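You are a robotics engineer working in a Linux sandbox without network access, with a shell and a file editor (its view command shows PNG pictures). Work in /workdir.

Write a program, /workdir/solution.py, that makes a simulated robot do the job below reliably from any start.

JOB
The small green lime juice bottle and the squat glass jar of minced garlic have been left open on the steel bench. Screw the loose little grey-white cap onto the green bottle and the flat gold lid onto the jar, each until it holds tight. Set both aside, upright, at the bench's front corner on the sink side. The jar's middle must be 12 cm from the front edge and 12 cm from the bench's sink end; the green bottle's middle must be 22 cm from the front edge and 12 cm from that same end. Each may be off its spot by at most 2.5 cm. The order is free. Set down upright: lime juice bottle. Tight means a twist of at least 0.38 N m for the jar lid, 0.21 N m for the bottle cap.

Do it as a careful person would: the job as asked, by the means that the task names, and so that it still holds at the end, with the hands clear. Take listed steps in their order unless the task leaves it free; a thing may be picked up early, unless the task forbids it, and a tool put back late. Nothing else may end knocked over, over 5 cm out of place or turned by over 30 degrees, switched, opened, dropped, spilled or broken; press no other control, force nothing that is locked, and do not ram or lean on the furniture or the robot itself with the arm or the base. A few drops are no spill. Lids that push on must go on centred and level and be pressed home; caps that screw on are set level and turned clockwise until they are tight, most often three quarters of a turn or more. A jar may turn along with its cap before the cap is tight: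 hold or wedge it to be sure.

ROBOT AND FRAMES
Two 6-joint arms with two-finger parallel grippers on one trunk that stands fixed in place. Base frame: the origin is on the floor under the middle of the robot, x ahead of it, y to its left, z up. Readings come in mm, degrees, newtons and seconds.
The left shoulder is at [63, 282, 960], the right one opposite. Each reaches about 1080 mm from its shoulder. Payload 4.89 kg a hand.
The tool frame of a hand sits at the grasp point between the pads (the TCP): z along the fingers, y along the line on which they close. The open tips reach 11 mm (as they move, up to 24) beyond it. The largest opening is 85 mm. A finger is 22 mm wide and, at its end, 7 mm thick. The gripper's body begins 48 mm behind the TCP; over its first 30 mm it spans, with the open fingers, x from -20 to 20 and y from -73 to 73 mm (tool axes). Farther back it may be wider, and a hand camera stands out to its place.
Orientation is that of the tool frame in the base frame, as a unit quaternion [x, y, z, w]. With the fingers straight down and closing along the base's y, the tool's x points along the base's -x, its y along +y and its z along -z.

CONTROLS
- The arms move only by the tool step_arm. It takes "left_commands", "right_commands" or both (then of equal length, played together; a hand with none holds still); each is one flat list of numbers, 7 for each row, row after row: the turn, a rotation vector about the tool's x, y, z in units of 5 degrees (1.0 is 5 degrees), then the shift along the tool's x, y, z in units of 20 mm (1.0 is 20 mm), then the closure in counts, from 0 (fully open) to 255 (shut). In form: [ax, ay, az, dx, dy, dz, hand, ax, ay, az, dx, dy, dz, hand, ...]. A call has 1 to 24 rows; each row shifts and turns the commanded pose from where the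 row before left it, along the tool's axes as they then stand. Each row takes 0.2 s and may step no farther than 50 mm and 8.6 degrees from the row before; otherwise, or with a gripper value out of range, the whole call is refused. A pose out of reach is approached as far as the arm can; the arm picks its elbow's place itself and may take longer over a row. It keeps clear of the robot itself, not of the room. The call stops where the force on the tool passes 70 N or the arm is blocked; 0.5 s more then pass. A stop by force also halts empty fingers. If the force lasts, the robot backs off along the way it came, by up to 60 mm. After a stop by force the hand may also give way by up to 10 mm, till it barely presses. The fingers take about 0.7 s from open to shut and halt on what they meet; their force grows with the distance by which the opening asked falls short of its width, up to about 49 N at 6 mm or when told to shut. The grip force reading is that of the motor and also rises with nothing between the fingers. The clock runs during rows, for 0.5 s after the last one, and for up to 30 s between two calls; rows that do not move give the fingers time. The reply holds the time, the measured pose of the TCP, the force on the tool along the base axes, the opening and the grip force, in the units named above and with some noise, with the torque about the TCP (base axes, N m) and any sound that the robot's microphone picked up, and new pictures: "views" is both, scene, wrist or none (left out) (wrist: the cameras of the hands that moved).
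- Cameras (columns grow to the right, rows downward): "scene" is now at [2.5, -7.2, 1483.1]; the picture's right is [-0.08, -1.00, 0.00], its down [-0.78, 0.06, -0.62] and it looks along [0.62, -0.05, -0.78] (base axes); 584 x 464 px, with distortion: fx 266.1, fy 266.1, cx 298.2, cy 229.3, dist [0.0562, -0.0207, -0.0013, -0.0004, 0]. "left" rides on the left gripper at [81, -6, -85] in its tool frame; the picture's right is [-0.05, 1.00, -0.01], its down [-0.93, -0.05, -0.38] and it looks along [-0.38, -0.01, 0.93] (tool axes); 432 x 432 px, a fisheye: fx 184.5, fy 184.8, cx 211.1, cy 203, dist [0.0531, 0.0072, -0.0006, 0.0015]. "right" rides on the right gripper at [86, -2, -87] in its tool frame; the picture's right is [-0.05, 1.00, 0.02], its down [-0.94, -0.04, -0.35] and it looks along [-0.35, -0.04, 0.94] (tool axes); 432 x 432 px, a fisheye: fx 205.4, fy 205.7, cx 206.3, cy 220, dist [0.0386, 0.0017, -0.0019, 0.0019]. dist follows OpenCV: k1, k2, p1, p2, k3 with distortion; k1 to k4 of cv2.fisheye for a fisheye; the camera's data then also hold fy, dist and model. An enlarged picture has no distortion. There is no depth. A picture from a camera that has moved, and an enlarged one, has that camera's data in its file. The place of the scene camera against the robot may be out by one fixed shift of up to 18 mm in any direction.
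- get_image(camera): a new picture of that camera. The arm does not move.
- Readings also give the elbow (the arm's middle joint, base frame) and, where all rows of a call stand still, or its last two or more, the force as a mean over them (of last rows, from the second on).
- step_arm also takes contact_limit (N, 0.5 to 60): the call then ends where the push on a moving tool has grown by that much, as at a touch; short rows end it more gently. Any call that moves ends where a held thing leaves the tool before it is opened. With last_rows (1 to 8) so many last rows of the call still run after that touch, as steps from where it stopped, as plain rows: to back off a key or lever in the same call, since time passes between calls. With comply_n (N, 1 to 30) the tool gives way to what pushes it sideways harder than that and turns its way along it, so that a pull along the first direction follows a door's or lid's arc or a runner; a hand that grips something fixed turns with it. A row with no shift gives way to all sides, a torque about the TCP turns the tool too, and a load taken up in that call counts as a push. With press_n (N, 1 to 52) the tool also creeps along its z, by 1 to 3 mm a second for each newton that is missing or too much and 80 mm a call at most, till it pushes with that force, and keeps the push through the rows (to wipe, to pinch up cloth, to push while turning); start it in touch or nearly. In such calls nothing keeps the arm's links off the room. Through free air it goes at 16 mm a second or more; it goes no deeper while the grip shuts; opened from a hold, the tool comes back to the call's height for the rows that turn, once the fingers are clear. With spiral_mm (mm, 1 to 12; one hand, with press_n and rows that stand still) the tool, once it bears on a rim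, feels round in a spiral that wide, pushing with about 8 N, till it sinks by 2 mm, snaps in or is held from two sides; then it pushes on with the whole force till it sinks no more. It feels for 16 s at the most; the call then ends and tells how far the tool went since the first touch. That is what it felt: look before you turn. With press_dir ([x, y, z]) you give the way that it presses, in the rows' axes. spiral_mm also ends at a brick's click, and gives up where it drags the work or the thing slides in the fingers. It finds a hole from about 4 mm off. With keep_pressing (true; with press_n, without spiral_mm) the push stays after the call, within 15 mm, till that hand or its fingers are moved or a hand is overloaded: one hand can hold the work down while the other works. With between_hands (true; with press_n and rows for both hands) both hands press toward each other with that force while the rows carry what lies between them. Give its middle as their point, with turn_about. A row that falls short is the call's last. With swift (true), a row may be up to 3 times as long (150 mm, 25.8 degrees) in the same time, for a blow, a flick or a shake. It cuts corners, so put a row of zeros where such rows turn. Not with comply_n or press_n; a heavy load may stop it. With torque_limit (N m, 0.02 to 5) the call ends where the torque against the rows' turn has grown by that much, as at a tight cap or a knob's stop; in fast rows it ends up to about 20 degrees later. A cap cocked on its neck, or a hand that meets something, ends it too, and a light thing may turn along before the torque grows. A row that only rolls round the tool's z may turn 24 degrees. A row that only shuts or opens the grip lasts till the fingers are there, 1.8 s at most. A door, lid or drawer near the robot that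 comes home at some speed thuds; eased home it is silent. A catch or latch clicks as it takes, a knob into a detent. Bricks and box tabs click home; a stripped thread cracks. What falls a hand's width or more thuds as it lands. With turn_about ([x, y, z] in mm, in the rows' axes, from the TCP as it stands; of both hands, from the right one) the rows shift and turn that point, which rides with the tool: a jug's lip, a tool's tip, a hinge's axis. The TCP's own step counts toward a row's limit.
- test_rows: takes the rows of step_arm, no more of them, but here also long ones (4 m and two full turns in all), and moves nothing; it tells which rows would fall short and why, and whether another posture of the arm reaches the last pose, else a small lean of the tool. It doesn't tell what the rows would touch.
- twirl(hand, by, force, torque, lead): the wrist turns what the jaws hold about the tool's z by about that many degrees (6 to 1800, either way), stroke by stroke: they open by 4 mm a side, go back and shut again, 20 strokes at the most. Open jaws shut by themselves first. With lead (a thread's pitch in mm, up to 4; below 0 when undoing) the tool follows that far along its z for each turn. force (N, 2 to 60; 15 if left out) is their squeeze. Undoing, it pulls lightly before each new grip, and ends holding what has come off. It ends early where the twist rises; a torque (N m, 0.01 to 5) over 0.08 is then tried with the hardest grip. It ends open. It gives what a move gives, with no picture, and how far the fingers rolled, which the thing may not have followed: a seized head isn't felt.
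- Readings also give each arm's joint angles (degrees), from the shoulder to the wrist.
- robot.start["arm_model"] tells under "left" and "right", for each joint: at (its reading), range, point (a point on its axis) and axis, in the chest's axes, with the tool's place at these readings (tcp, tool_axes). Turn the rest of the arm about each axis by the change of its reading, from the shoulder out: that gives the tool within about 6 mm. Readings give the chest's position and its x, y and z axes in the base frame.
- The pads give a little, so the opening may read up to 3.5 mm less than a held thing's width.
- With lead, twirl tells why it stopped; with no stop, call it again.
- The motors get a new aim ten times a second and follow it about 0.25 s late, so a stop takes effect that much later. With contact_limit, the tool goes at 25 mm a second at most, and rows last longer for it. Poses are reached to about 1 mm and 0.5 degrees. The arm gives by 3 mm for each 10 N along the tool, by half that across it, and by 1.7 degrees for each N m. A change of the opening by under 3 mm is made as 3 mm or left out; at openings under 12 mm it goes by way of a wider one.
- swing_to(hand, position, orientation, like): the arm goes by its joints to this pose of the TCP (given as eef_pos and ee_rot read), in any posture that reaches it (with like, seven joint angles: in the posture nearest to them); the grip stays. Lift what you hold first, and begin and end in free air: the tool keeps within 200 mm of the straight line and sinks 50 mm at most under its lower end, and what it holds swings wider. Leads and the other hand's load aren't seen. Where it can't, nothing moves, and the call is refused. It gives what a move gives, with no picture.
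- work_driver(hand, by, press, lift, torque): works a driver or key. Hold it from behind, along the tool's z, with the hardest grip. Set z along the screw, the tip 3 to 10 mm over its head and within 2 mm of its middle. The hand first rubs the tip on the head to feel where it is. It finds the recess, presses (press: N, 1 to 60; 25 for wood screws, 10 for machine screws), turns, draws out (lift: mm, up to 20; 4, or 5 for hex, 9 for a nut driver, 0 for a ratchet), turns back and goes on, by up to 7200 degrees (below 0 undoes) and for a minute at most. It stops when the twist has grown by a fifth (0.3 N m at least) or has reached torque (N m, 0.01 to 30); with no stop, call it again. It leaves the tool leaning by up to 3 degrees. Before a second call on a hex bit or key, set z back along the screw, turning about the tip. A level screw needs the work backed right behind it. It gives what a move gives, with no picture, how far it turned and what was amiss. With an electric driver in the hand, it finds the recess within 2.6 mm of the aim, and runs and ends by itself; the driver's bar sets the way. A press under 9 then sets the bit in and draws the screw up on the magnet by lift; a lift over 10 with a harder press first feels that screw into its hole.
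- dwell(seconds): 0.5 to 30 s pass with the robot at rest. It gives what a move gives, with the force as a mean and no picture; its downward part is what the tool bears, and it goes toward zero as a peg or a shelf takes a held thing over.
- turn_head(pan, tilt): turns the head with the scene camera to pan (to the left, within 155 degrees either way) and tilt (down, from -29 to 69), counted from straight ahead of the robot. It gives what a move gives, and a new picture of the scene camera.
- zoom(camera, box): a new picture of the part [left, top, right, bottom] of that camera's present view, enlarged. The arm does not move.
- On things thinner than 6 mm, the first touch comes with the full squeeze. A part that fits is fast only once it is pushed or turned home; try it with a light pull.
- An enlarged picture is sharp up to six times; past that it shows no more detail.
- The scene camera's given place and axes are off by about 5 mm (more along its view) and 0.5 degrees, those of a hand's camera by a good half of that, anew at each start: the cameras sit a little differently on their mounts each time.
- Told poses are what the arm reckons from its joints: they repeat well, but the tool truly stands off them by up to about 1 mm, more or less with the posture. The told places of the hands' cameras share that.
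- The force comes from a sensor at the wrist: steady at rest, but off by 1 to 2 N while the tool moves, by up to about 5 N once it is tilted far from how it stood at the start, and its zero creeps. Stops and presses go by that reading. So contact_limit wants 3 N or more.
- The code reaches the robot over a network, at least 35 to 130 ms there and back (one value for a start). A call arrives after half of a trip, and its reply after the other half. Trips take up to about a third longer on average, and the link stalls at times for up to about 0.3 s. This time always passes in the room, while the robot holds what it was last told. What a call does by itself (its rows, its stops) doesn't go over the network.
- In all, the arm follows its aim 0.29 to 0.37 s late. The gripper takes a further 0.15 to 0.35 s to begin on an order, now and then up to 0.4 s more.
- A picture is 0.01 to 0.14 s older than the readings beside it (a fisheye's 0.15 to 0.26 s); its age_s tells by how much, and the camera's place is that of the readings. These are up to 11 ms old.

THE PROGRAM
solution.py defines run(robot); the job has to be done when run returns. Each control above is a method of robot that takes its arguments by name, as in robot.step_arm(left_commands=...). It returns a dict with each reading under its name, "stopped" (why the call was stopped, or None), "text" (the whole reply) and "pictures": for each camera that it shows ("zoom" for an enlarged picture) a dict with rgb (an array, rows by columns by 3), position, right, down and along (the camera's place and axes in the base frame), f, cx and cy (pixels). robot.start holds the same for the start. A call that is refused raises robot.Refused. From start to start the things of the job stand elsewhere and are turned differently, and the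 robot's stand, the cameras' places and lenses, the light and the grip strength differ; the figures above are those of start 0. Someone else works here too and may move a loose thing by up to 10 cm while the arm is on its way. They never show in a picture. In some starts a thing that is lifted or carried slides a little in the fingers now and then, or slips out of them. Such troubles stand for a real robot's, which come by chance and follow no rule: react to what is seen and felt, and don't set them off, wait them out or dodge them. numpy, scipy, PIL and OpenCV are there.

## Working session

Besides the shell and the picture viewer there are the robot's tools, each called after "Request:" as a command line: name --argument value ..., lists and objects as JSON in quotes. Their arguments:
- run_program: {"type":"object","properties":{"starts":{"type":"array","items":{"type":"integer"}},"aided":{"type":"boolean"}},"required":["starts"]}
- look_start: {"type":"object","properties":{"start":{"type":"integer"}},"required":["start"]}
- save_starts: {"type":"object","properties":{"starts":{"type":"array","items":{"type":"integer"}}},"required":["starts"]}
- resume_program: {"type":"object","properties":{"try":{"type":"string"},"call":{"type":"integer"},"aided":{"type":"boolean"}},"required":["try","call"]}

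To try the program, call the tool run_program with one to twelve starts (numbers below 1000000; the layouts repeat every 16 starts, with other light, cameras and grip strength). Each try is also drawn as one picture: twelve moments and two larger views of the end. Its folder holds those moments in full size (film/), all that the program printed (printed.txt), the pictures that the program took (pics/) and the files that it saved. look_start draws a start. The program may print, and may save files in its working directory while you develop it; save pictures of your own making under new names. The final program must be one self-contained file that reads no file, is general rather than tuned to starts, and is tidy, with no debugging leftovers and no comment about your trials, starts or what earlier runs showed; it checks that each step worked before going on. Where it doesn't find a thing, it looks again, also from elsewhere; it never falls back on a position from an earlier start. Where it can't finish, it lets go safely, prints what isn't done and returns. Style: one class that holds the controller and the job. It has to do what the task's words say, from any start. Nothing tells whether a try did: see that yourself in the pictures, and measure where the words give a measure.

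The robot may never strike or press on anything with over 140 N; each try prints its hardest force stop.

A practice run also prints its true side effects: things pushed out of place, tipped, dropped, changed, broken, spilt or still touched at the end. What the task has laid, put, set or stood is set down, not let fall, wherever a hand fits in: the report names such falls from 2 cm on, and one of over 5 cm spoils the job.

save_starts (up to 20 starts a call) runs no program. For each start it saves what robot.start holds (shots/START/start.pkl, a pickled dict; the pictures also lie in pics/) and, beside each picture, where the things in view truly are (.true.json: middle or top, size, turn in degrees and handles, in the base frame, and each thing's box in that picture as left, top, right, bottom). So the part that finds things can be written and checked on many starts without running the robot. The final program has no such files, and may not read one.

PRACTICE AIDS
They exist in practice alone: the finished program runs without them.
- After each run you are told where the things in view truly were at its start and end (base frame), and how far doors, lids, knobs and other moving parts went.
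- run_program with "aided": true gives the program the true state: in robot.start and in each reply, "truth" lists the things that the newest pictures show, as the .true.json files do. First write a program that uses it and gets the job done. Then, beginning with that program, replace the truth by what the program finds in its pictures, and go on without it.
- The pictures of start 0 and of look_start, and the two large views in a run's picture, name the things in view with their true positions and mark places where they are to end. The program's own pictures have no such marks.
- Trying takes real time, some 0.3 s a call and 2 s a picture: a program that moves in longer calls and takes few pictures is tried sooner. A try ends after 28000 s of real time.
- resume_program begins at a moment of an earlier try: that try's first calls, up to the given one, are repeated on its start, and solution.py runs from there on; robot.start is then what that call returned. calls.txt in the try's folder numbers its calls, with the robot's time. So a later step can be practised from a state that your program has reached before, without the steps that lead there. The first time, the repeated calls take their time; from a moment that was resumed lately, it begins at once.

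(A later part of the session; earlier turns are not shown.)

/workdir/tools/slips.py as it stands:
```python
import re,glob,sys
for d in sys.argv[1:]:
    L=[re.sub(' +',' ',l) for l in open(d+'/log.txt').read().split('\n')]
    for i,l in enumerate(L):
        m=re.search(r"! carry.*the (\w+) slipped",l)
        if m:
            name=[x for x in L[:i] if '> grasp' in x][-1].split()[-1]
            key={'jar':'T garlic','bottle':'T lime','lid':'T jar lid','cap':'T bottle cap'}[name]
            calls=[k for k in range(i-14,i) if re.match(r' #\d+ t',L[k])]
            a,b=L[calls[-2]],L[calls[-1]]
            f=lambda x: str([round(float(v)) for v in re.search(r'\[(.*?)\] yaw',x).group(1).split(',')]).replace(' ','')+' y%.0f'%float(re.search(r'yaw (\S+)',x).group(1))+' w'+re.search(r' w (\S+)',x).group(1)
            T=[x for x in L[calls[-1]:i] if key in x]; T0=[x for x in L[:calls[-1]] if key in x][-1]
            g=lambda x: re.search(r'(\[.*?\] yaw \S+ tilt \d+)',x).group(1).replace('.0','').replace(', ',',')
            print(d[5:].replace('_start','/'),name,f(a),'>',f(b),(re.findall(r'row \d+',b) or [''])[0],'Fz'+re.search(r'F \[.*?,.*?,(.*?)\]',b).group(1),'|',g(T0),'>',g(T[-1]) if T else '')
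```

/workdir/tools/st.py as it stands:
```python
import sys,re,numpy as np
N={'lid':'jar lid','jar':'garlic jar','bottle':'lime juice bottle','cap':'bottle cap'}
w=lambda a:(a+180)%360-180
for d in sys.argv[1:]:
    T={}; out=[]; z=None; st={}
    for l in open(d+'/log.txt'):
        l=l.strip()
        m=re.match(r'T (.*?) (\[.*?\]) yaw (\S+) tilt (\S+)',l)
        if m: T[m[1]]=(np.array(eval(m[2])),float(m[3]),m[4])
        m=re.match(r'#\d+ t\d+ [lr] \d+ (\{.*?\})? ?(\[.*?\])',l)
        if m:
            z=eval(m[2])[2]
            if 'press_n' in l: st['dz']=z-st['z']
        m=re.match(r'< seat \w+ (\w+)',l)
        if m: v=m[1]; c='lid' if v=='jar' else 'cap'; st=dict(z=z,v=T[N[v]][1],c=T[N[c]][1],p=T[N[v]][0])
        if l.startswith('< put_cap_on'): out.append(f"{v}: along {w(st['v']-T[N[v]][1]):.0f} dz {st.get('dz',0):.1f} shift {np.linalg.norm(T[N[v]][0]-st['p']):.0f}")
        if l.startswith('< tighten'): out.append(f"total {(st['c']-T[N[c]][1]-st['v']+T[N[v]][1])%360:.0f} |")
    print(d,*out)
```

Request:
run_program --starts '[39,40,41,42,43,44,45,46,47,48,50,51]' --aided true

```text
start 39: the program ran to its end; ended at 512 s after 297 calls; force stops 0; side effects: none; picture: runs/025_start39/film.png
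truly, at the start (base frame, mm): lime juice bottle middle [600.0, 180.0, 933.0], turned 125.0 degrees; garlic jar middle [735.0, 131.0, 915.0], turned 90.0 degrees; packing bench top [973.0, 408.0, 891.0], turned -88.0 degrees; bottle cap middle [698.0, 388.0, 902.0], turned -58.0 degrees; jar lid middle [721.0, -64.0, 897.0], turned -97.0 degrees
truly, at the end (base frame, mm): lime juice bottle middle [789.0, -302.0, 933.0], turned 17.0 degrees; garlic jar middle [689.0, -308.0, 915.0], turned 11.0 degrees; packing bench top [973.0, 408.0, 891.0], turned -88.0 degrees; jar lid middle [689.0, -308.0, 937.0], turned 37.0 degrees
truly, parts that move: top supply cabinet drawer slides from 0 (shut) to 475 (open) mm: 0 at the start, 0 to 0 on the way, 0 at the end; second supply cabinet drawer slides from 0 (shut) to 475 (open) mm: 0 at the start, 0 to 0 on the way, 0 at the end; returned clamshell lid turns from 0 (shut) to 150 (open) degrees: -0 at the start, -0 to -0 on the way, -0 at the end; empty clamshell lid turns from 0 (shut) to 150 (open) degrees: -0 at the start, -0 to -0 on the way, -0 at the end
Both are closed tight and set aside.
calls 297 t 511.9 cpu 20 ['jar probes 1', 'jar twist 0.74/5', 'bottle probes 2', 'bottle twist 0.34/3'] {'jar': [689.19, -307.18], 'bottle': [789.09, -302.6]}

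start 40: the program ran to its end; ended at 598 s after 358 calls; force stops 0; side effects: none; picture: runs/025_start40/film.png
truly, at the start (base frame, mm): lime juice bottle middle [548.0, 206.0, 953.0], turned 89.0 degrees; garlic jar middle [663.0, 156.0, 933.0], turned 49.0 degrees; bottle cap middle [679.0, 333.0, 921.0], turned -82.0 degrees; jar lid middle [654.0, -107.0, 914.0], turned -37.0 degrees; strawberry middle [876.0, 332.0, 928.0], turned -32.0 degrees; returned clamshell lid middle [915.0, 360.0, 976.0], turned to -0.0 degrees (shut 0.0, open 150.0); mouldy strawberry middle [884.0, 364.0, 926.0], turned 145.0 degrees; strawberry middle [905.0, 306.0, 927.0], turned 151.0 degrees; returned clamshell middle [915.0, 360.0, 934.0], turned -121.0 degrees; strawberry middle [926.0, 414.0, 928.0], turned -30.0 degrees; strawberry middle [939.0, 352.0, 928.0], turned -31.0 degrees; stirring paddle middle [787.0, 7.0, 913.0], turned -41.0 degrees
truly, at the end (base frame, mm): lime juice bottle middle [724.0, -355.0, 953.0], turned 162.0 degrees; garlic jar middle [624.0, -350.0, 933.0], turned 122.0 degrees; packing bench top [961.0, 336.0, 909.0], turned -92.0 degrees; jar lid middle [624.0, -350.0, 955.0], turned -26.0 degrees; bottle cap middle [724.0, -355.0, 997.0], turned 148.0 degrees
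truly, parts that move: returned clamshell lid turns from 0 (shut) to 150 (open) degrees: -0 at the start, -0 to -0 on the way, -0 at the end; top supply cabinet drawer slides from 0 (shut) to 475 (open) mm: 0 at the start, 0 to 0 on the way, 0 at the end; second supply cabinet drawer slides from 0 (shut) to 475 (open) mm: 0 at the start, 0 to 0 on the way, 0 at the end; empty clamshell lid turns from 0 (shut) to 150 (open) degrees: -0 at the start, -0 to -0 on the way, -0 at the end
Trouble: the cap slid in the fingers
Trouble: the bottle slipped out of the fingers
Both are closed tight and set aside.
calls 358 t 597.8 cpu 22 ['jar probes 1', 'jar twist 0.63/4', 'bottle probes 1', 'bottle twist 0.55/4'] {'jar': [624.81, -350.55], 'bottle': [724.75, -354.04]}

start 41: the program ran to its end; ended at 600 s after 360 calls; force stops 0; side effects: none; picture: runs/025_start41/film.png
truly, at the start (base frame, mm): lime juice bottle middle [810.0, 244.0, 964.0], turned 147.0 degrees; garlic jar middle [685.0, 189.0, 942.0], turned -174.0 degrees; packing bench top [978.0, 410.0, 918.0], turned -88.0 degrees; bottle cap middle [690.0, 411.0, 930.0], turned -106.0 degrees; jar lid middle [693.0, -64.0, 924.0], turned -140.0 degrees
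truly, at the end (base frame, mm): lime juice bottle middle [784.0, -323.0, 964.0], turned 126.0 degrees; garlic jar middle [684.0, -328.0, 942.0], turned -100.0 degrees; packing bench top [978.0, 410.0, 918.0], turned -88.0 degrees; jar lid middle [684.0, -328.0, 965.0], turned -139.0 degrees; bottle cap middle [784.0, -323.0, 1008.0], turned 53.0 degrees
truly, parts that move: top supply cabinet drawer slides from 0 (shut) to 489 (open) mm: 0 at the start, 0 to 0 on the way, 0 at the end; second supply cabinet drawer slides from 0 (shut) to 489 (open) mm: 0 at the start, 0 to 0 on the way, 0 at the end; returned clamshell lid turns from 0 (shut) to 150 (open) degrees: -0 at the start, -0 to -0 on the way, -0 at the end; empty clamshell lid turns from 0 (shut) to 150 (open) degrees: -0 at the start, -0 to -0 on the way, -0 at the end
Both are closed tight and set aside.
calls 360 t 599.9 cpu 20 ['jar probes 1', 'jar twist 0.73/28', 'bottle probes 1', 'bottle twist 0.41/3'] {'jar': [684.06, -327.69], 'bottle': [783.96, -323.33]}

start 42: the program ran to its end; ended at 534 s after 320 calls; force stops 0; side effects: none; picture: runs/025_start42/film.png
truly, at the start (base frame, mm): lime juice bottle middle [757.0, 385.0, 941.0], turned 136.0 degrees; garlic jar middle [757.0, 262.0, 921.0], turned -122.0 degrees; packing bench top [937.0, 460.0, 897.0], turned -86.0 degrees; bottle cap middle [666.0, 439.0, 909.0], turned -44.0 degrees; jar lid middle [678.0, -7.0, 902.0], turned -32.0 degrees; strawberry middle [864.0, 449.0, 916.0], turned -22.0 degrees; returned clamshell lid middle [898.0, 484.0, 966.0], turned to -0.0 degrees (shut 0.0, open 150.0); mouldy strawberry middle [867.0, 483.0, 914.0], turned 155.0 degrees; strawberry middle [897.0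, 429.0, 916.0], turned 160.0 degrees; returned clamshell middle [898.0, 484.0, 923.0], turned -111.0 degrees; strawberry middle [899.0, 539.0, 916.0], turned -21.0 degrees
truly, at the end (base frame, mm): lime juice bottle middle [783.0, -251.0, 941.0], turned 139.0 degrees; garlic jar middle [684.0, -258.0, 921.0], turned 169.0 degrees; packing bench top [937.0, 460.0, 897.0], turned -86.0 degrees; jar lid middle [684.0, -258.0, 943.0], turned -160.0 degrees
truly, parts that move: returned clamshell lid turns from 0 (shut) to 150 (open) degrees: -0 at the start, -0 to -0 on the way, -0 at the end; top supply cabinet drawer slides from 0 (shut) to 475 (open) mm: 0 at the start, 0 to 0 on the way, 0 at the end; second supply cabinet drawer slides from 0 (shut) to 475 (open) mm: 0 at the start, 0 to 0 on the way, 0 at the end; empty clamshell lid turns from 0 (shut) to 150 (open) degrees: -0 at the start, -0 to -0 on the way, -0 at the end
Both are closed tight and set aside.
calls 320 t 533.9 cpu 21 ['jar probes 2', 'jar twist 0.59/4', 'bottle probes 2', 'bottle twist 0.48/4'] {'jar': [683.8, -258.7], 'bottle': [783.45, -250.42]}

start 43: the program ran to its end; ended at 590 s after 353 calls; force stops 0; side effects: none; picture: runs/025_start43/film.png
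truly, at the start (base frame, mm): lime juice bottle middle [860.0, 235.0, 962.0], turned -46.0 degrees; garlic jar middle [786.0, -19.0, 942.0], turned -46.0 degrees; jar lid middle [709.0, -110.0, 923.0], turned -104.0 degrees; bottle cap middle [717.0, 333.0, 929.0], turned -91.0 degrees
truly, at the end (base frame, mm): lime juice bottle middle [773.0, -378.0, 962.0], turned -154.0 degrees; garlic jar middle [675.0, -376.0, 942.0], turned -110.0 degrees; packing bench top [1008.0, 339.0, 917.0], turned -91.0 degrees; jar lid middle [675.0, -376.0, 965.0], turned 85.0 degrees; bottle cap middle [773.0, -378.0, 1007.0], turned -1.0 degrees
truly, parts that move: top supply cabinet drawer slides from 0 (shut) to 487 (open) mm: 0 at the start, 0 to 0 on the way, 0 at the end; second supply cabinet drawer slides from 0 (shut) to 487 (open) mm: 0 at the start, 0 to 0 on the way, 0 at the end; returned clamshell lid turns from 0 (shut) to 150 (open) degrees: -0 at the start, -0 to -0 on the way, -0 at the end; empty clamshell lid turns from 0 (shut) to 150 (open) degrees: -0 at the start, -0 to -0 on the way, -0 at the end
Trouble: the cap slid in the fingers
Both are closed tight and set aside.
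calls 353 t 590.2 cpu 21 ['jar probes 1', 'jar twist 0.85/5', 'bottle probes 1', 'bottle twist 0.37/3'] {'jar': [675.27, -375.69], 'bottle': [775.26, -376.78]}

start 44: the program ran to its end; ended at 684 s after 376 calls; force stops 0; side effects: none; picture: runs/025_start44/film.png
truly, at the start (base frame, mm): lime juice bottle middle [670.0, 157.0, 979.0], turned 114.0 degrees; garlic jar middle [736.0, 20.0, 962.0], turned 174.0 degrees; packing bench top [976.0, 399.0, 937.0], turned -87.0 degrees; bottle cap middle [697.0, 383.0, 948.0], turned -102.0 degrees; jar lid middle [710.0, -93.0, 943.0], turned -128.0 degrees
truly, at the end (base frame, mm): lime juice bottle middle [790.0, -338.0, 979.0], turned 114.0 degrees; garlic jar middle [690.0, -342.0, 962.0], turned -171.0 degrees; packing bench top [976.0, 399.0, 937.0], turned -87.0 degrees; jar lid middle [690.0, -342.0, 986.0], turned 87.0 degrees; bottle cap middle [790.0, -338.0, 1021.0], turned 66.0 degrees
truly, parts that move: top supply cabinet drawer slides from 0 (shut) to 490 (open) mm: 0 at the start, 0 to 0 on the way, 0 at the end; second supply cabinet drawer slides from 0 (shut) to 490 (open) mm: 0 at the start, 0 to 0 on the way, 0 at the end; returned clamshell lid turns from 0 (shut) to 150 (open) degrees: -0 at the start, -0 to -0 on the way, -0 at the end; empty clamshell lid turns from 0 (shut) to 150 (open) degrees: -0 at the start, -0 to -0 on the way, -0 at the end
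Trouble: the fingers felt nothing
Trouble: the jar slipped out of the fingers
Trouble: the cap slid in the fingers
Trouble: the bottle slipped out of the fingers
Both are closed tight and set aside.
calls 376 t 683.5 cpu 24 ['jar probes 1', 'jar twist 0.61/4', 'bottle probes 1', 'bottle twist 0.36/3'] {'jar': [689.93, -342.33], 'bottle': [789.78, -336.88]}

start 45: the program ran to its end; ended at 509 s after 294 calls; force stops 0; side effects: none; picture: runs/025_start45/film.png
truly, at the start (base frame, mm): lime juice bottle middle [600.0, 121.0, 914.0], turned 152.0 degrees; garlic jar middle [561.0, -119.0, 894.0], turned -103.0 degrees; packing bench top [983.0, 225.0, 872.0], turned -96.0 degrees; jar lid middle [670.0, -165.0, 877.0], turned -134.0 degrees; bottle cap middle [714.0, 261.0, 883.0], turned -67.0 degrees
truly, at the end (base frame, mm): lime juice bottle middle [715.0, -421.0, 914.0], turned 172.0 degrees; garlic jar middle [616.0, -411.0, 894.0], turned 172.0 degrees; packing bench top [983.0, 225.0, 872.0], turned -96.0 degrees; jar lid middle [616.0, -411.0, 914.0], turned -12.0 degrees; bottle cap middle [715.0, -421.0, 955.0], turned 47.0 degrees
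truly, parts that move: top supply cabinet drawer slides from 0 (shut) to 460 (open) mm: 0 at the start, 0 to 0 on the way, 0 at the end; second supply cabinet drawer slides from 0 (shut) to 460 (open) mm: 0 at the start, 0 to 0 on the way, 0 at the end; returned clamshell lid turns from 0 (shut) to 150 (open) degrees: -0 at the start, -0 to -0 on the way, -0 at the end; empty clamshell lid turns from 0 (shut) to 150 (open) degrees: -0 at the start, -0 to -0 on the way, -0 at the end
Both are closed tight and set aside.
calls 294 t 509.1 cpu 19 ['jar probes 1', 'jar twist 0.70/5', 'bottle probes 1', 'bottle twist 0.35/3'] {'jar': [615.48, -410.75], 'bottle': [714.9, -421.42]}

start 46: the program ran to its end; ended at 512 s after 300 calls; force stops 0; side effects: none; picture: runs/025_start46/film.png
truly, at the start (base frame, mm): lime juice bottle middle [683.0, 135.0, 924.0], turned -152.0 degrees; garlic jar middle [631.0, 40.0, 904.0], turned -11.0 degrees; packing bench top [956.0, 325.0, 881.0], turned -88.0 degrees; jar lid middle [694.0, -125.0, 886.0], turned -122.0 degrees; bottle cap middle [676.0, 307.0, 892.0], turned -83.0 degrees; stirring paddle middle [815.0, -58.0, 885.0], turned -80.0 degrees; sponge middle [903.0, -378.0, 897.0]
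truly, at the end (base frame, mm): lime juice bottle middle [781.0, -361.0, 924.0], turned 148.0 degrees; garlic jar middle [681.0, -365.0, 904.0], turned 17.0 degrees; packing bench top [956.0, 325.0, 881.0], turned -88.0 degrees; jar lid middle [681.0, -365.0, 925.0], turned 109.0 degrees
truly, parts that move: top supply cabinet drawer slides from 0 (shut) to 462 (open) mm: 0 at the start, 0 to 0 on the way, 0 at the end; second supply cabinet drawer slides from 0 (shut) to 462 (open) mm: 0 at the start, 0 to 0 on the way, 0 at the end; returned clamshell lid turns from 0 (shut) to 150 (open) degrees: -0 at the start, -0 to -0 on the way, -0 at the end; empty clamshell lid turns from 0 (shut) to 150 (open) degrees: -0 at the start, -0 to -0 on the way, -0 at the end
Both are closed tight and set aside.
calls 300 t 512.0 cpu 19 ['jar probes 1', 'jar twist 0.71/5', 'bottle probes 1', 'bottle twist 0.45/4'] {'jar': [680.14, -363.91], 'bottle': [780.08, -360.42]}

start 47: the program ran to its end; ended at 933 s after 592 calls; force stops 0; side effects: none; picture: runs/025_start47/film.png
truly, at the start (base frame, mm): lime juice bottle middle [591.0, 149.0, 945.0], turned -124.0 degrees; garlic jar middle [617.0, -89.0, 928.0], turned -45.0 degrees; packing bench top [956.0, 399.0, 905.0], turned -86.0 degrees
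truly, at the end (base frame, mm): lime juice bottle middle [800.0, -316.0, 945.0], turned -115.0 degrees; garlic jar middle [701.0, -323.0, 928.0], turned -101.0 degrees; packing bench top [956.0, 399.0, 905.0], turned -86.0 degrees; jar lid middle [701.0, -323.0, 949.0], turned 32.0 degrees
truly, parts that move: top supply cabinet drawer slides from 0 (shut) to 475 (open) mm: 0 at the start, 0 to 0 on the way, 0 at the end; second supply cabinet drawer slides from 0 (shut) to 475 (open) mm: 0 at the start, 0 to 0 on the way, 0 at the end; returned clamshell lid turns from 0 (shut) to 150 (open) degrees: -0 at the start, -0 to -0 on the way, -0 at the end; empty clamshell lid turns from 0 (shut) to 150 (open) degrees: -0 at the start, -0 to -0 on the way, -0 at the end
Trouble: the lid does not drop over the neck
Trouble: the lid slid in the fingers
Trouble: the lid slid in the fingers
Trouble: the lid does not drop over the neck
Both are closed tight and set aside.
calls 592 t 933.3 cpu 33 ['jar probes 2', 'jar twist 0.62/4', 'bottle probes 1', 'bottle twist 0.36/3'] {'jar': [700.74, -322.61], 'bottle': [800.48, -315.41]}

start 48: the program ran to its end; ended at 546 s after 326 calls; force stops 0; side effects: none; picture: runs/025_start48/film.png
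truly, at the start (base frame, mm): lime juice bottle middle [576.0, 268.0, 920.0], turned 132.0 degrees; garlic jar middle [741.0, 53.0, 899.0], turned -125.0 degrees; packing bench top [894.0, 429.0, 877.0], turned -86.0 degrees; bottle cap middle [615.0, 404.0, 888.0], turned -63.0 degrees; jar lid middle [666.0, -27.0, 882.0], turned -37.0 degrees
truly, at the end (base frame, mm): lime juice bottle middle [744.0, -264.0, 920.0], turned 86.0 degrees; garlic jar middle [646.0, -273.0, 899.0], turned 177.0 degrees; packing bench top [894.0, 429.0, 877.0], turned -86.0 degrees; jar lid middle [646.0, -273.0, 919.0], turned -167.0 degrees
truly, parts that move: top supply cabinet drawer slides from 0 (shut) to 465 (open) mm: 0 at the start, 0 to 0 on the way, 0 at the end; second supply cabinet drawer slides from 0 (shut) to 465 (open) mm: 0 at the start, 0 to 0 on the way, 0 at the end; returned clamshell lid turns from 0 (shut) to 150 (open) degrees: -0 at the start, -0 to -0 on the way, -0 at the end; empty clamshell lid turns from 0 (shut) to 150 (open) degrees: -0 at the start, -0 to -0 on the way, -0 at the end
Trouble: the jar slipped out of the fingers
Trouble: the bottle slipped out of the fingers
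Both are closed tight and set aside.
calls 326 t 546.2 cpu 20 ['jar probes 1', 'jar twist 0.70/5', 'bottle probes 1', 'bottle twist 0.34/3'] {'jar': [646.44, -273.3], 'bottle': [746.09, -265.02]}

start 50: the program ran to its end; ended at 529 s after 319 calls; force stops 0; side effects: none; picture: runs/025_start50/film.png
truly, at the start (base frame, mm): lime juice bottle middle [763.0, 365.0, 926.0], turned -118.0 degrees; garlic jar middle [649.0, 216.0, 906.0], turned 104.0 degrees; packing bench top [920.0, 451.0, 884.0], turned -85.0 degrees; bottle cap middle [660.0, 424.0, 896.0], turned -83.0 degrees
truly, at the end (base frame, mm): lime juice bottle middle [781.0, -244.0, 926.0], turned -135.0 degrees; garlic jar middle [682.0, -253.0, 906.0], turned 90.0 degrees; packing bench top [920.0, 451.0, 884.0], turned -85.0 degrees
truly, parts that move: top supply cabinet drawer slides from 0 (shut) to 465 (open) mm: 0 at the start, 0 to 0 on the way, 0 at the end; second supply cabinet drawer slides from 0 (shut) to 465 (open) mm: 0 at the start, 0 to 0 on the way, 0 at the end; returned clamshell lid turns from 0 (shut) to 150 (open) degrees: -0 at the start, -0 to -0 on the way, -0 at the end; empty clamshell lid turns from 0 (shut) to 150 (open) degrees: -0 at the start, -0 to -0 on the way, -0 at the end
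Both are closed tight and set aside.
calls 319 t 528.9 cpu 19 ['jar probes 2', 'jar twist 0.68/5', 'bottle probes 3', 'bottle twist 0.34/3'] {'jar': [680.91, -252.57], 'bottle': [780.49, -243.42]}

start 51: the program ran to its end; ended at 513 s after 304 calls; force stops 0; side effects: none; picture: runs/025_start51/film.png
truly, at the start (base frame, mm): lime juice bottle middle [607.0, 224.0, 929.0], turned -62.0 degrees; garlic jar middle [781.0, 153.0, 910.0], turned 129.0 degrees; packing bench top [974.0, 298.0, 886.0], turned -95.0 degrees; jar lid middle [668.0, -121.0, 891.0], turned -101.0 degrees; bottle cap middle [702.0, 316.0, 897.0], turned -37.0 degrees; stirring paddle middle [808.0, -74.0, 890.0], turned -109.0 degrees
truly, at the end (base frame, mm): lime juice bottle middle [708.0, -365.0, 929.0], turned -114.0 degrees; garlic jar middle [609.0, -355.0, 910.0], turned 31.0 degrees; packing bench top [974.0, 298.0, 886.0], turned -95.0 degrees; jar lid middle [609.0, -355.0, 932.0], turned 52.0 degrees; bottle cap middle [708.0, -365.0, 972.0], turned 91.0 degrees
truly, parts that move: top supply cabinet drawer slides from 0 (shut) to 466 (open) mm: 0 at the start, 0 to 0 on the way, 0 at the end; second supply cabinet drawer slides from 0 (shut) to 466 (open) mm: 0 at the start, 0 to 0 on the way, 0 at the end; returned clamshell lid turns from 0 (shut) to 150 (open) degrees: -0 at the start, -0 to -0 on the way, -0 at the end; empty clamshell lid turns from 0 (shut) to 150 (open) degrees: -0 at the start, -0 to -0 on the way, -0 at the end
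Both are closed tight and set aside.
calls 304 t 513.0 cpu 20 ['jar probes 1', 'jar twist 0.76/5', 'bottle probes 1', 'bottle twist 0.56/4'] {'jar': [610.37, -355.92], 'bottle': [710.02, -364.2]}
```

```bash
cd /workdir && python3 tools/st.py runs/025_start*; python3 tools/slips.py runs/025_start*; cat tools/lg.sh; grep -nE '^\s*[<!] (seat|pinpoint|measure|cap_in_hand|feel_rim|grasp|sight)' runs/025_start47/log.txt | head -80
```

```text
runs/025_start39 jar: along 0 dz -2.1 shift 0 total 270 | bottle: along 0 dz -2.2 shift 0 total 270 |
runs/025_start40 jar: along -160 dz -3.1 shift 0 total 270 | bottle: along 0 dz -2.7 shift 0 total 269 |
runs/025_start41 jar: along -166 dz -3.3 shift 1 total 253 | bottle: along 0 dz -2.3 shift 0 total 269 |
runs/025_start42 jar: along 4 dz -2.4 shift 1 total 270 | bottle: along 0 dz -2.6 shift 0 total 269 |
runs/025_start43 jar: along 0 dz -3.6 shift 1 total 270 | bottle: along 4 dz -2.7 shift 2 total 270 |
runs/025_start44 jar: along 2 dz -2.4 shift 1 total 270 | bottle: along 0 dz -2.3 shift 1 total 270 |
runs/025_start45 jar: along 7 dz -2.3 shift 1 total 271 | bottle: along 0 dz -2.3 shift 0 total 270 |
runs/025_start46 jar: along 0 dz -2.7 shift 0 total 270 | bottle: along 0 dz -2.2 shift 0 total 270 |
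runs/025_start47 jar: along 3 dz -2.2 shift 1 total 270 | bottle: along 0 dz -2.3 shift 1 total 270 |
runs/025_start48 jar: along 4 dz -2.2 shift 0 total 271 | bottle: along 0 dz -2.3 shift 0 total 271 |
runs/025_start50 jar: along 5 dz -2.0 shift 2 total 270 | bottle: along 0 dz -2.6 shift 0 total 272 |
runs/025_start51 jar: along 2 dz -2.6 shift 1 total 271 | bottle: along 0 dz -2.6 shift 0 total 270 |
025/40 bottle [655,-166,982] y-11 w52.4 > [659,-175,984] y-10 w47.6 row 1 Fz 3.3 | [654,-166,971] yaw -159 tilt 0 > [657,-175,953] yaw -164 tilt 0
025/44 jar [737,73,967] y-107 w64.8 > [737,73,984] y-107 w59.2 row 2 Fz -0.3 | [737,73,962] yaw 173 tilt 0 > [737,72,962] yaw 174 tilt 0
025/44 bottle [670,158,998] y37 w49.2 > [670,158,1007] y37 w44.9 row 1 Fz 0.5 | [669,157,988] yaw 114 tilt 0 > [668,157,979] yaw 105 tilt 0
025/48 jar [576,2,925] y39 w63.2 > [610,-136,925] y22 w58.5 row 15 Fz 0.5 | [575,1,917] yaw -146 tilt 0 > [613,-132,899] yaw -160 tilt 0
025/48 bottle [574,69,947] y17 w49.1 > [573,59,947] y15 w48.4  Fz -1.4 | [575,70,936] yaw 88 tilt 0 > [574,60,936] yaw 82 tilt 0
#!/bin/sh
grep -vE '^ *(>|#[0-9]+ zoom)' $1/log.txt | sed 's/stopped in row \([0-9]*\) ([a-z]* hand): the force on the tool changed.*/TOUCH \1/; s/  */ /g' | cut -c1-190
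76:       < measure right jar [618.62 -89.02] place [620.   -86.98] err [3.0, 2.02]
80:       < measure right jar [617.21 -88.61] place [620.   -86.98] err [3.0, 2.02]
81:     < pinpoint right jar  place [617.92 -88.81] err [0.92, 0.19]
82:   < sight right jar [617.92 -88.81] place [617.92 -88.81] err [0.92, 0.19]
89:   < feel_rim right jar 951.2808164861307 place [617.92 -88.81] err [0.92, 0.19]
94:     < measure right jar [615.52 -89.02] place [617.92 -88.81] err [0.92, 0.19]
98:     < measure right jar [618.91 -89.48] place [617.92 -88.81] err [0.92, 0.19]
99:   < pinpoint right jar  place [617.22 -89.25] err [0.22, -0.25]
105:   < sight right lid [714.52 -63.7 ] place [714.52 -63.7 ] err [-0.48, 0.3]
110:     < measure right lid [716.17 -64.02] place [714.52 -63.7 ] err [-0.48, 0.3]
114:     < measure right lid [713.86 -63.63] place [714.52 -63.7 ] err [-0.48, 0.3]
115:   < pinpoint right lid  place [715.02 -63.83] err [0.02, 0.17]
126:   < grasp right lid 21.082964932976665 place [715.02 -63.83] err [0.02, 0.17]
129:   < cap_in_hand right lid [ 1.82  0.81 26.7 ] place [715.02 -63.83] err [0.02, 0.17]
142:   < measure right jar [617.58 -89.3 ] place [617.22 -89.25] err [0.22, -0.25]
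147:   < cap_in_hand right lid [ 1.95  0.8  26.55] place [715.02 -63.83] err [98.02, 25.17]
302:   ! seat RuntimeError('the lid does not drop over the neck')
329:   < sight right jar [623.59 -86.49] place [623.59 -86.49] err [-0.41, -0.49]
336:   < feel_rim right jar 951.3877572345581 place [623.59 -86.49] err [-0.41, -0.49]
341:     < measure right jar [624.41 -86.29] place [623.59 -86.49] err [-0.41, -0.49]
345:     < measure right jar [621.98 -85.84] place [623.59 -86.49] err [-0.41, -0.49]
346:   < pinpoint right jar  place [623.2  -86.06] err [-0.8, -0.06]
352:   < sight right lid [714.76 -64.28] place [714.76 -64.28] err [-0.24, -0.28]
357:     < measure right lid [713.51 -64.1 ] place [714.76 -64.28] err [-0.24, -0.28]
361:     < measure right lid [716.56 -63.85] place [714.76 -64.28] err [-0.24, -0.28]
362:   < pinpoint right lid  place [715.03 -63.98] err [0.03, 0.02]
374:   < grasp right lid 20.75138264685529 place [715.03 -63.98] err [0.03, -0.98]
377:   < cap_in_hand right lid [ 1.58  0.75 26.55] place [715.03 -63.98] err [0.03, -0.98]
390:   < measure right jar [623.29 -86.2 ] place [623.2  -86.06] err [-0.8, -0.06]
395:   < cap_in_hand right lid [-1.88  0.66 27.6 ] place [715.03 -63.98] err [92.03, 23.02]
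423:   < sight right jar [624.25 -83.87] place [624.25 -83.87] err [0.25, 2.13]
431:   < feel_rim right jar 951.2924594854505 place [624.25 -83.87] err [1.25, 2.13]
436:     < measure right jar [624.91 -85.77] place [624.25 -83.87] err [1.25, 2.13]
440:     < measure right jar [622.38 -85.42] place [624.25 -83.87] err [1.25, 2.13]
441:   < pinpoint right jar  place [623.64 -85.6 ] err [0.64, 0.4]
447:   < sight right lid [716.72 -64.26] place [716.72 -64.26] err [0.72, 0.74]
452:     < measure right lid [714.04 -64.88] place [716.72 -64.26] err [0.72, 0.74]
456:     < measure right lid [717.58 -64.69] place [716.72 -64.26] err [0.72, 0.74]
457:   < pinpoint right lid  place [715.81 -64.78] err [-0.19, 0.22]
469:   < grasp right lid 21.276948158632308 place [715.81 -64.78] err [-0.19, -0.78]
472:   < cap_in_hand right lid [ 1.51  0.88 26.4 ] place [715.81 -64.78] err [-0.19, -0.78]
486:   < measure right jar [623.73 -85.88] place [623.64 -85.6 ] err [0.64, 0.4]
491:   < cap_in_hand right lid [-6.51  0.61 29.25] place [715.81 -64.78] err [92.81, 22.22]
519:   < sight right jar [622.81 -85.46] place [622.81 -85.46] err [-0.19, 0.54]
527:   < feel_rim right jar 951.3355044749295 place [622.81 -85.46] err [-1.19, 0.54]
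532:     < measure right jar [621.65 -85.89] place [622.81 -85.46] err [-1.19, 0.54]
536:     < measure right jar [625.4 -85.5] place [622.81 -85.46] err [-1.19, 0.54]
537:   < pinpoint right jar  place [623.53 -85.7 ] err [-0.47, 0.3]
543:   < sight right lid [716.43 -63.4 ] place [716.43 -63.4 ] err [-0.57, 1.6]
548:     < measure right lid [718.04 -64.11] place [716.43 -63.4 ] err [-0.57, 1.6]
552:     < measure right lid [715.24 -64.67] place [716.43 -63.4 ] err [-0.57, 1.6]
553:   < pinpoint right lid  place [716.64 -64.39] err [-0.36, 0.61]
565:   < grasp right lid 21.26181818181817 place [716.64 -64.39] err [0.64, -0.39]
568:   < cap_in_hand right lid [ 1.81  0.84 26.7 ] place [716.64 -64.39] err [0.64, -0.39]
581:   < measure right jar [623.82 -85.52] place [623.53 -85.7 ] err [-0.47, 0.3]
586:   < cap_in_hand right lid [ 1.75  0.84 26.7 ] place [716.64 -64.39] err [94.64, 22.61]
745:   ! seat RuntimeError('the lid does not drop over the neck')
772:   < sight right jar [628.99 -80.59] place [628.99 -80.59] err [-0.01, 0.41]
779:   < feel_rim right jar 951.3296974963353 place [628.99 -80.59] err [-0.01, 0.41]
784:     < measure right jar [626.99 -80.92] place [628.99 -80.59] err [-0.01, 0.41]
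788:     < measure right jar [630.07 -81.07] place [628.99 -80.59] err [-0.01, 0.41]
789:   < pinpoint right jar  place [628.53 -80.99] err [-0.47, 0.01]
795:   < sight right lid [717.3  -63.48] place [717.3  -63.48] err [0.3, 0.52]
800:     < measure right lid [718.17 -63.9 ] place [717.3  -63.48] err [0.3, 0.52]
804:     < measure right lid [715.73 -63.95] place [717.3  -63.48] err [0.3, 0.52]
805:   < pinpoint right lid  place [716.95 -63.93] err [-0.05, 0.07]
817:   < grasp right lid 21.061818181818126 place [716.95 -63.93] err [0.95, 0.07]
820:   < cap_in_hand right lid [ 2.43  0.87 26.7 ] place [716.95 -63.93] err [0.95, 0.07]
833:   < measure right jar [628.86 -81.34] place [628.53 -80.99] err [-0.47, 0.01]
838:   < cap_in_hand right lid [ 2.45  0.77 26.55] place [716.95 -63.93] err [89.95, 17.07]
851:   < seat right jar  place [626.98 -81.72] err [-0.02, 0.28]
872:   < sight right jar [627.84 -81.05] place [627.84 -81.05] err [-0.16, -0.05]
884:     < grasp right jar 29.5438300493596 place [627.84 -81.05] err [-0.16, -0.05]
906:   < sight right jar [626.66   0.13] place [626.66   0.13] err [-0.34, 0.13]
960:   < sight right jar [626.32  -0.52] place [626.32  -0.52] err [-0.68, 0.48]
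974:     < grasp right jar 29.5438300493596 place [626.32  -0.52] err [0.32, 0.48]
1001:   < sight right jar [ 700.71 -322.84] place [ 700.71 -322.84] err [-0.29, 0.16]
1016:       < measure left bottle [588.93 149.59] place [589.4  148.82] err [-1.6, -0.18]
1020:       < measure left bottle [592.65 149.67] place [589.4  148.82] err [-1.6, -0.18]
1021:     < pinpoint left bottle  place [590.79 149.63] err [-0.21, 0.63]
```

```bash
cd /workdir && sed -n 116,200p runs/025_start47/log.txt | grep -vE '^ *(>|#[0-9]+ zoom)' | sed 's/stopped in row \([0-9]*\) ([a-z]* hand): the force on the tool changed.*/TOUCH \1/; s/  */ /g' | cut -c1-190; echo ...; sed -n 836,866p runs/025_start47/log.txt | grep -vE '^ *(>|#[0-9]+ zoom)' | sed 's/stopped in row \([0-9]*\) ([a-z]* hand): the force on the tool changed.*/TOUCH \1/; s/  */ /g' | cut -c1-190; grep -m3 -E 'T (jar lid|garlic jar)' runs/025_start47/log.txt
```

```text
 #50 t98 r 1 [677.0, 8.6, 1064.6] yaw 118.3 F [0.6, -0.6, 0.1] M [0.1, 0.07, -0.01] w 74.1 
 #51 t102 r 18 [715.5, -64.0, 1064.6] yaw -31.8 F [0.3, 0.6, -0.1] M [-0.08, 0.03, -0.01] w 74.1 
 #52 t104 r 3 [714.5, -64.0, 957.4] yaw -31.6 F [0.1, 0.2, 0.3] M [-0.02, -0.01, -0.01] w 74.1 
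 < confirm right lid place [715.02 -63.83] err [0.02, 0.17]
 #54 t109 r 22 {'contact_limit': 4} [715.2, -63.7, 919.6] yaw -31.6 F [0.5, 0.1, 1.0] M [0.0, 0.05, 0.02] w 74.1 TOUCH 22
 #55 t110 r 1 [715.1, -63.5, 925.8] yaw -31.6 F [0.4, -0.1, -0.3] M [0.01, 0.04, -0.02] w 74.1 
 #56 t112 r 1 [715.1, -63.4, 926.0] yaw -31.6 F [0.4, 0.0, -0.5] M [0.0, 0.04, -0.02] w 56.4 
 < grasp right lid 21.082964932976665 place [715.02 -63.83] err [0.02, 0.17]
 < cap_in_hand right lid [ 1.82 0.81 26.7 ] place [715.02 -63.83] err [0.02, 0.17]
 #58 t113 r 2 [714.9, -63.7, 943.5] yaw -31.6 F [0.3, 0.1, -0.7] M [0.0, 0.05, -0.02] w 56.4 
 T jar lid [715.0, -64.0, 928.0] yaw -101.0 tilt 0 [922.0, 933.0] 
 #59 t115 r 4 [705.5, -117.7, 943.4] yaw -44.2 F [0.4, 0.6, -0.2] M [-0.09, 0.05, 0.0] w 56.4 
 T jar lid [706.0, -118.0, 928.0] yaw -114.0 tilt 0 [922.0, 933.0] 
 #60 t116 r 3 [675.6, -147.9, 944.2] yaw -44.2 F [0.5, -0.1, -0.3] M [0.03, 0.05, -0.01] w 56.4 
 T jar lid [676.0, -148.0, 928.0] yaw -114.0 tilt 0 [923.0, 934.0] 
 < carry right 
 #61 t117 r 3 [675.1, -147.7, 979.7] yaw -44.2 F [0.6, 0.1, -1.1] M [0.0, 0.08, 0.0] w 56.4 
 T jar lid [675.0, -148.0, 964.0] yaw -114.0 tilt 0 [958.0, 969.0] 
 < measure right jar [617.58 -89.3 ] place [617.22 -89.25] err [0.22, -0.25]
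 #63 t122 r 21 [616.2, -89.2, 979.5] yaw 130.5 F [0.7, 0.1, -0.3] M [0.01, 0.09, 0.0] w 56.4 
 T jar lid [617.0, -89.0, 964.0] yaw 61.0 tilt 0 [958.0, 969.0] 
 < cap_in_hand right lid [ 1.95 0.8 26.55] place [715.02 -63.83] err [98.02, 25.17]
 #65 t124 r 1 [616.4, -90.3, 975.3] yaw 130.5 F [0.7, 0.4, 0.4] M [-0.05, 0.09, 0.02] w 56.4 
 T jar lid [617.0, -90.0, 959.0] yaw 61.0 tilt 0 [954.0, 965.0] 
 #66 t125 r 10 {'contact_limit': 3} [616.6, -89.9, 972.2] yaw 130.3 F [0.0, 0.1, 1.1] M [0.02, -0.02, 0.0] w 56.4 TOUCH 6
 T jar lid [617.0, -90.0, 956.0] yaw 61.0 tilt 0 [951.0, 962.0] 
 #67 t126 r 1 [616.4, -89.9, 975.5] yaw 130.3 F [0.1, 0.1, -0.2] M [-0.01, 0.01, 0.01] w 56.4 
 T jar lid [617.0, -90.0, 960.0] yaw 61.0 tilt 0 [954.0, 965.0] 
 #68 t127 r 1 [615.7, -89.0, 975.1] yaw 131.0 F [0.3, -0.2, -0.2] M [0.03, 0.03, 0.0] w 56.4 
 T jar lid [616.0, -89.0, 959.0] yaw 61.0 tilt 0 [954.0, 965.0] 
 #69 t129 r 10 {'contact_limit': 3} [615.9, -89.1, 972.3] yaw 130.8 F [0.2, 0.3, 0.9] M [-0.03, 0.0, 0.0] w 56.4 TOUCH 6
 T garlic jar [618.0, -89.0, 928.0] yaw -45.0 tilt 0 [905.0, 951.0] 
 T jar lid [616.0, -89.0, 957.0] yaw 61.0 tilt 0 [951.0, 962.0] 
 #70 t130 r 1 [616.0, -89.0, 975.5] yaw 130.8 F [0.4, 0.2, -0.4] M [-0.02, 0.05, -0.01] w 56.4 
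 T jar lid [616.0, -89.0, 960.0] yaw 61.0 tilt 0 [954.0, 965.0] 
 #71 t130 r 1 [615.6, -89.9, 975.3] yaw 131.0 F [0.4, 0.1, -0.8] M [-0.02, 0.06, 0.01] w 56.4 
 T jar lid [616.0, -90.0, 959.0] yaw 61.0 tilt 0 [954.0, 965.0] 
 #72 t132 r 10 {'contact_limit': 3} [616.2, -90.0, 972.4] yaw 131.0 F [0.3, 0.2, 0.5] M [-0.01, 0.02, -0.03] w 56.4 TOUCH 5
 T jar lid [616.0, -90.0, 956.0] yaw 61.0 tilt 0 [951.0, 962.0] 
 #73 t133 r 1 [615.1, -89.8, 975.4] yaw 131.0 F [0.2, -0.4, -0.2] M [0.07, 0.01, 0.0] w 56.4 
 T jar lid [615.0, -90.0, 959.0] yaw 61.0 tilt 0 [954.0, 965.0] 
 #74 t134 r 1 [615.1, -89.8, 975.4] yaw 130.3 F [0.3, -0.3, -0.2] M [0.05, 0.03, -0.01] w 56.4 
 #75 t135 r 10 {'contact_limit': 3} [615.6, -89.9, 972.4] yaw 130.5 F [0.1, 0.0, 0.3] M [0.0, -0.02, 0.01] w 56.4 TOUCH 6
 T jar lid [616.0, -90.0, 957.0] yaw 61.0 tilt 0 [951.0, 962.0] 
 #76 t136 r 1 [615.4, -89.7, 975.6] yaw 130.5 F [0.4, 0.2, -0.6] M [-0.02, 0.04, 0.01] w 56.4 
 T jar lid [616.0, -90.0, 960.0] yaw 60.0 tilt 0 [954.0, 965.0] 
 #77 t137 r 1 [614.5, -89.7, 975.6] yaw 131.0 F [0.1, 0.4, -0.1] M [-0.06, -0.01, 0.0] w 56.4 
 T jar lid [615.0, -90.0, 960.0] yaw 61.0 tilt 0 [954.0, 965.0] 
 #78 t139 r 10 {'contact_limit': 3} [614.6, -89.7, 972.3] yaw 131.0 F [-0.2, 0.1, 0.6] M [0.01, -0.03, 0.0] w 56.4 TOUCH 5
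 T garlic jar [618.0, -88.0, 928.0] yaw -45.0 tilt 0 [905.0, 951.0] 
 T jar lid [615.0, -90.0, 957.0] yaw 61.0 tilt 0 [951.0, 962.0] 
 #79 t139 r 1 [615.0, -89.6, 975.3] yaw 131.0 F [0.6, 0.4, -0.8] M [-0.05, 0.06, -0.02] w 56.4 
 T jar lid [615.0, -90.0, 960.0] yaw 61.0 tilt 0 [954.0, 965.0] 
 #80 t140 r 1 [616.6, -88.6, 975.4] yaw 130.3 F [0.0, 0.0, -0.1] M [0.03, -0.01, 0.0] w 56.4 
 T jar lid [617.0, -89.0, 960.0] yaw 60.0 tilt 0 [954.0, 965.0] 
 #81 t142 r 10 {'contact_limit': 3} [617.0, -88.8, 972.1] yaw 130.3 F [0.2, -0.4, 0.0] M [0.06, 0.02, 0.0] w 56.4 TOUCH 6
 T garlic jar [619.0, -88.0, 928.0] yaw -45.0 tilt 0 [905.0, 951.0] 
 T jar lid [617.0, -89.0, 956.0] yaw 60.0 tilt 0 [951.0, 962.0] 
 #82 t143 r 1 [617.2, -88.7, 975.6] yaw 130.4 F [-0.2, 0.0, -0.1] M [0.01, -0.02, -0.01] w 56.4 
 T jar lid [617.0, -89.0, 960.0] yaw 60.0 tilt 0 [954.0, 965.0] 
 #83 t144 r 1 [616.1, -91.0, 975.6] yaw 131.0 F [0.5, 0.0, -0.6] M [0.0, 0.06, -0.01] w 56.4 
 T jar lid [616.0, -91.0, 960.0] yaw 61.0 tilt 0 [954.0, 965.0] 
 #84 t146 r 10 {'contact_limit': 3} [616.0, -90.6, 972.4] yaw 131.0 F [-0.1, 0.0, 0.4] M [0.02, -0.02, -0.01] w 56.4 TOUCH 5
 T jar lid [616.0, -91.0, 957.0] yaw 61.0 tilt 0 [951.0, 962.0] 
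 #85 t146 r 1 [615.9, -90.5, 975.4] yaw 131.0 F [0.3, -0.1, -0.7] M [0.02, 0.02, -0.01] w 56.4 
 T jar lid [616.0, -91.0, 960.0] yaw 61.0 tilt 0 [954.0, 965.0] 
 #86 t147 r 1 [615.0, -88.4, 975.6] yaw 130.3 F [0.4, -0.2, -0.2] M [0.06, 0.03, -0.02] w 56.4 
 T jar lid [615.0, -89.0, 960.0] yaw 60.0 tilt 0 [954.0, 965.0] 
 #87 t149 r 10 {'contact_limit': 3} [615.1, -88.4, 972.3] yaw 130.5 F [0.4, 0.1, 0.4] M [-0.01, 0.03, 0.01] w 56.4 TOUCH 6
 T jar lid [616.0, -89.0, 957.0] yaw 60.0 tilt 0 [951.0, 962.0] 
 #88 t150 r 1 [615.1, -88.8, 975.2] yaw 130.5 F [0.8, 0.0, -1.0] M [0.01, 0.09, 0.0] w 56.4 
 T jar lid [615.0, -89.0, 959.0] yaw 60.0 tilt 0 [954.0, 965.0] 
 #89 t150 r 1 [617.0, -90.8, 975.3] yaw 130.5 F [0.1, 0.3, 0.2] M [-0.04, -0.01, 0.0] w 56.4 
 T jar lid [617.0, -91.0, 959.0] yaw 60.0 tilt 0 [954.0, 965.0] 
...
 < cap_in_hand right lid [ 2.45 0.77 26.55] place [716.95 -63.93] err [89.95, 17.07]
 #365 t582 r 1 [626.6, -80.5, 975.0] yaw 130.7 F [0.0, 0.2, 0.2] M [-0.01, -0.01, -0.01] w 56.1 
 T jar lid [627.0, -81.0, 959.0] yaw -2.0 tilt 0 [954.0, 965.0] 
 #366 t584 r 10 {'contact_limit': 3} [626.8, -80.4, 972.4] yaw 130.7 F [-0.3, -0.2, 0.6] M [0.04, -0.06, 0.02] w 56.1 TOUCH 6
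 T jar lid [627.0, -81.0, 957.0] yaw -2.0 tilt 0 [951.0, 962.0] 
 #367 t585 r 1 [626.8, -80.6, 975.5] yaw 130.7 F [0.3, 0.0, -0.9] M [0.0, 0.02, 0.0] w 56.1 
 T jar lid [627.0, -81.0, 960.0] yaw -2.0 tilt 0 [954.0, 965.0] 
 #368 t586 r 1 [627.7, -81.8, 974.9] yaw 130.7 F [0.0, -0.4, -0.6] M [0.06, -0.02, 0.0] w 56.1 
 T jar lid [628.0, -82.0, 959.0] yaw -2.0 tilt 0 [954.0, 965.0] 
 #369 t588 r 10 {'contact_limit': 3} [626.9, -81.6, 968.0] yaw 130.7 F [0.0, 0.0, 0.0] M [0.04, -0.03, 0.01] w 56.1 TOUCH 8
 T garlic jar [627.0, -82.0, 928.0] yaw -45.0 tilt 0 [905.0, 951.0] 
 T jar lid [627.0, -82.0, 952.0] yaw -2.0 tilt 0 [947.0, 958.0] 
 < seat right jar place [626.98 -81.72] err [-0.02, 0.28]
 #370 t590 r 8 {'press_n': 10} [627.5, -81.2, 968.0] yaw 130.7 F [-0.4, -0.2, 10.1] M [0.05, -0.01, -0.01] w 56.1 
 T garlic jar [628.0, -82.0, 928.0] yaw -45.0 tilt 0 [905.0, 951.0] 
 T jar lid [628.0, -82.0, 952.0] yaw -2.0 tilt 0 [947.0, 957.0] 
 #371 t594 r 14 {'press_n': 10, 'torque_limit': 0.15} [627.3, -81.1, 965.8] yaw -79.0 F [0.2, 0.3, 8.5] M [-0.08, 0.12, 0.01] w 56.1 
 T garlic jar [627.0, -81.0, 928.0] yaw -48.0 tilt 0 [905.0, 951.0] 
 T jar lid [627.0, -81.0, 950.0] yaw 148.0 tilt 0 [945.0, 955.0] 
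 #372 t596 r 8 {'press_n': 1} [627.5, -81.5, 965.8] yaw -79.1 F [0.3, 0.5, -0.1] M [-0.06, 0.06, -0.01] w 56.1 
 T garlic jar [628.0, -81.0, 928.0] yaw -48.0 tilt 0 [905.0, 951.0] 
 T jar lid [628.0, -81.0, 950.0] yaw 148.0 tilt 0 [945.0, 955.0] 
 < start_thread right lid place [716.95 -63.93] err [88.95, 17.07]
 #373 t598 r 1 [627.5, -81.5, 965.8] yaw -79.1 F [0.5, 0.3, -0.1] M [-0.04, 0.07, -0.01] w 74.1 
 #374 t599 r 4 [626.6, -81.9, 1064.0] yaw -79.1 F [0.4, 0.1, -1.1] M [0.0, 0.05, -0.01] w 74.1 
 < put_cap_on jar place [626.98 -81.72] err [-1.02, -0.72]
       T garlic jar [617.0, -89.0, 928.0] yaw -45.0 tilt 0 [905.0, 951.0] [66.0, 66.0, 46.0]
         T jar lid [715.0, -64.0, 910.0] yaw -101.0 tilt 0 [905.0, 916.0] [57.0, 56.0, 11.0]
           T jar lid [715.0, -64.0, 928.0] yaw -101.0 tilt 0 [922.0, 933.0] 
```

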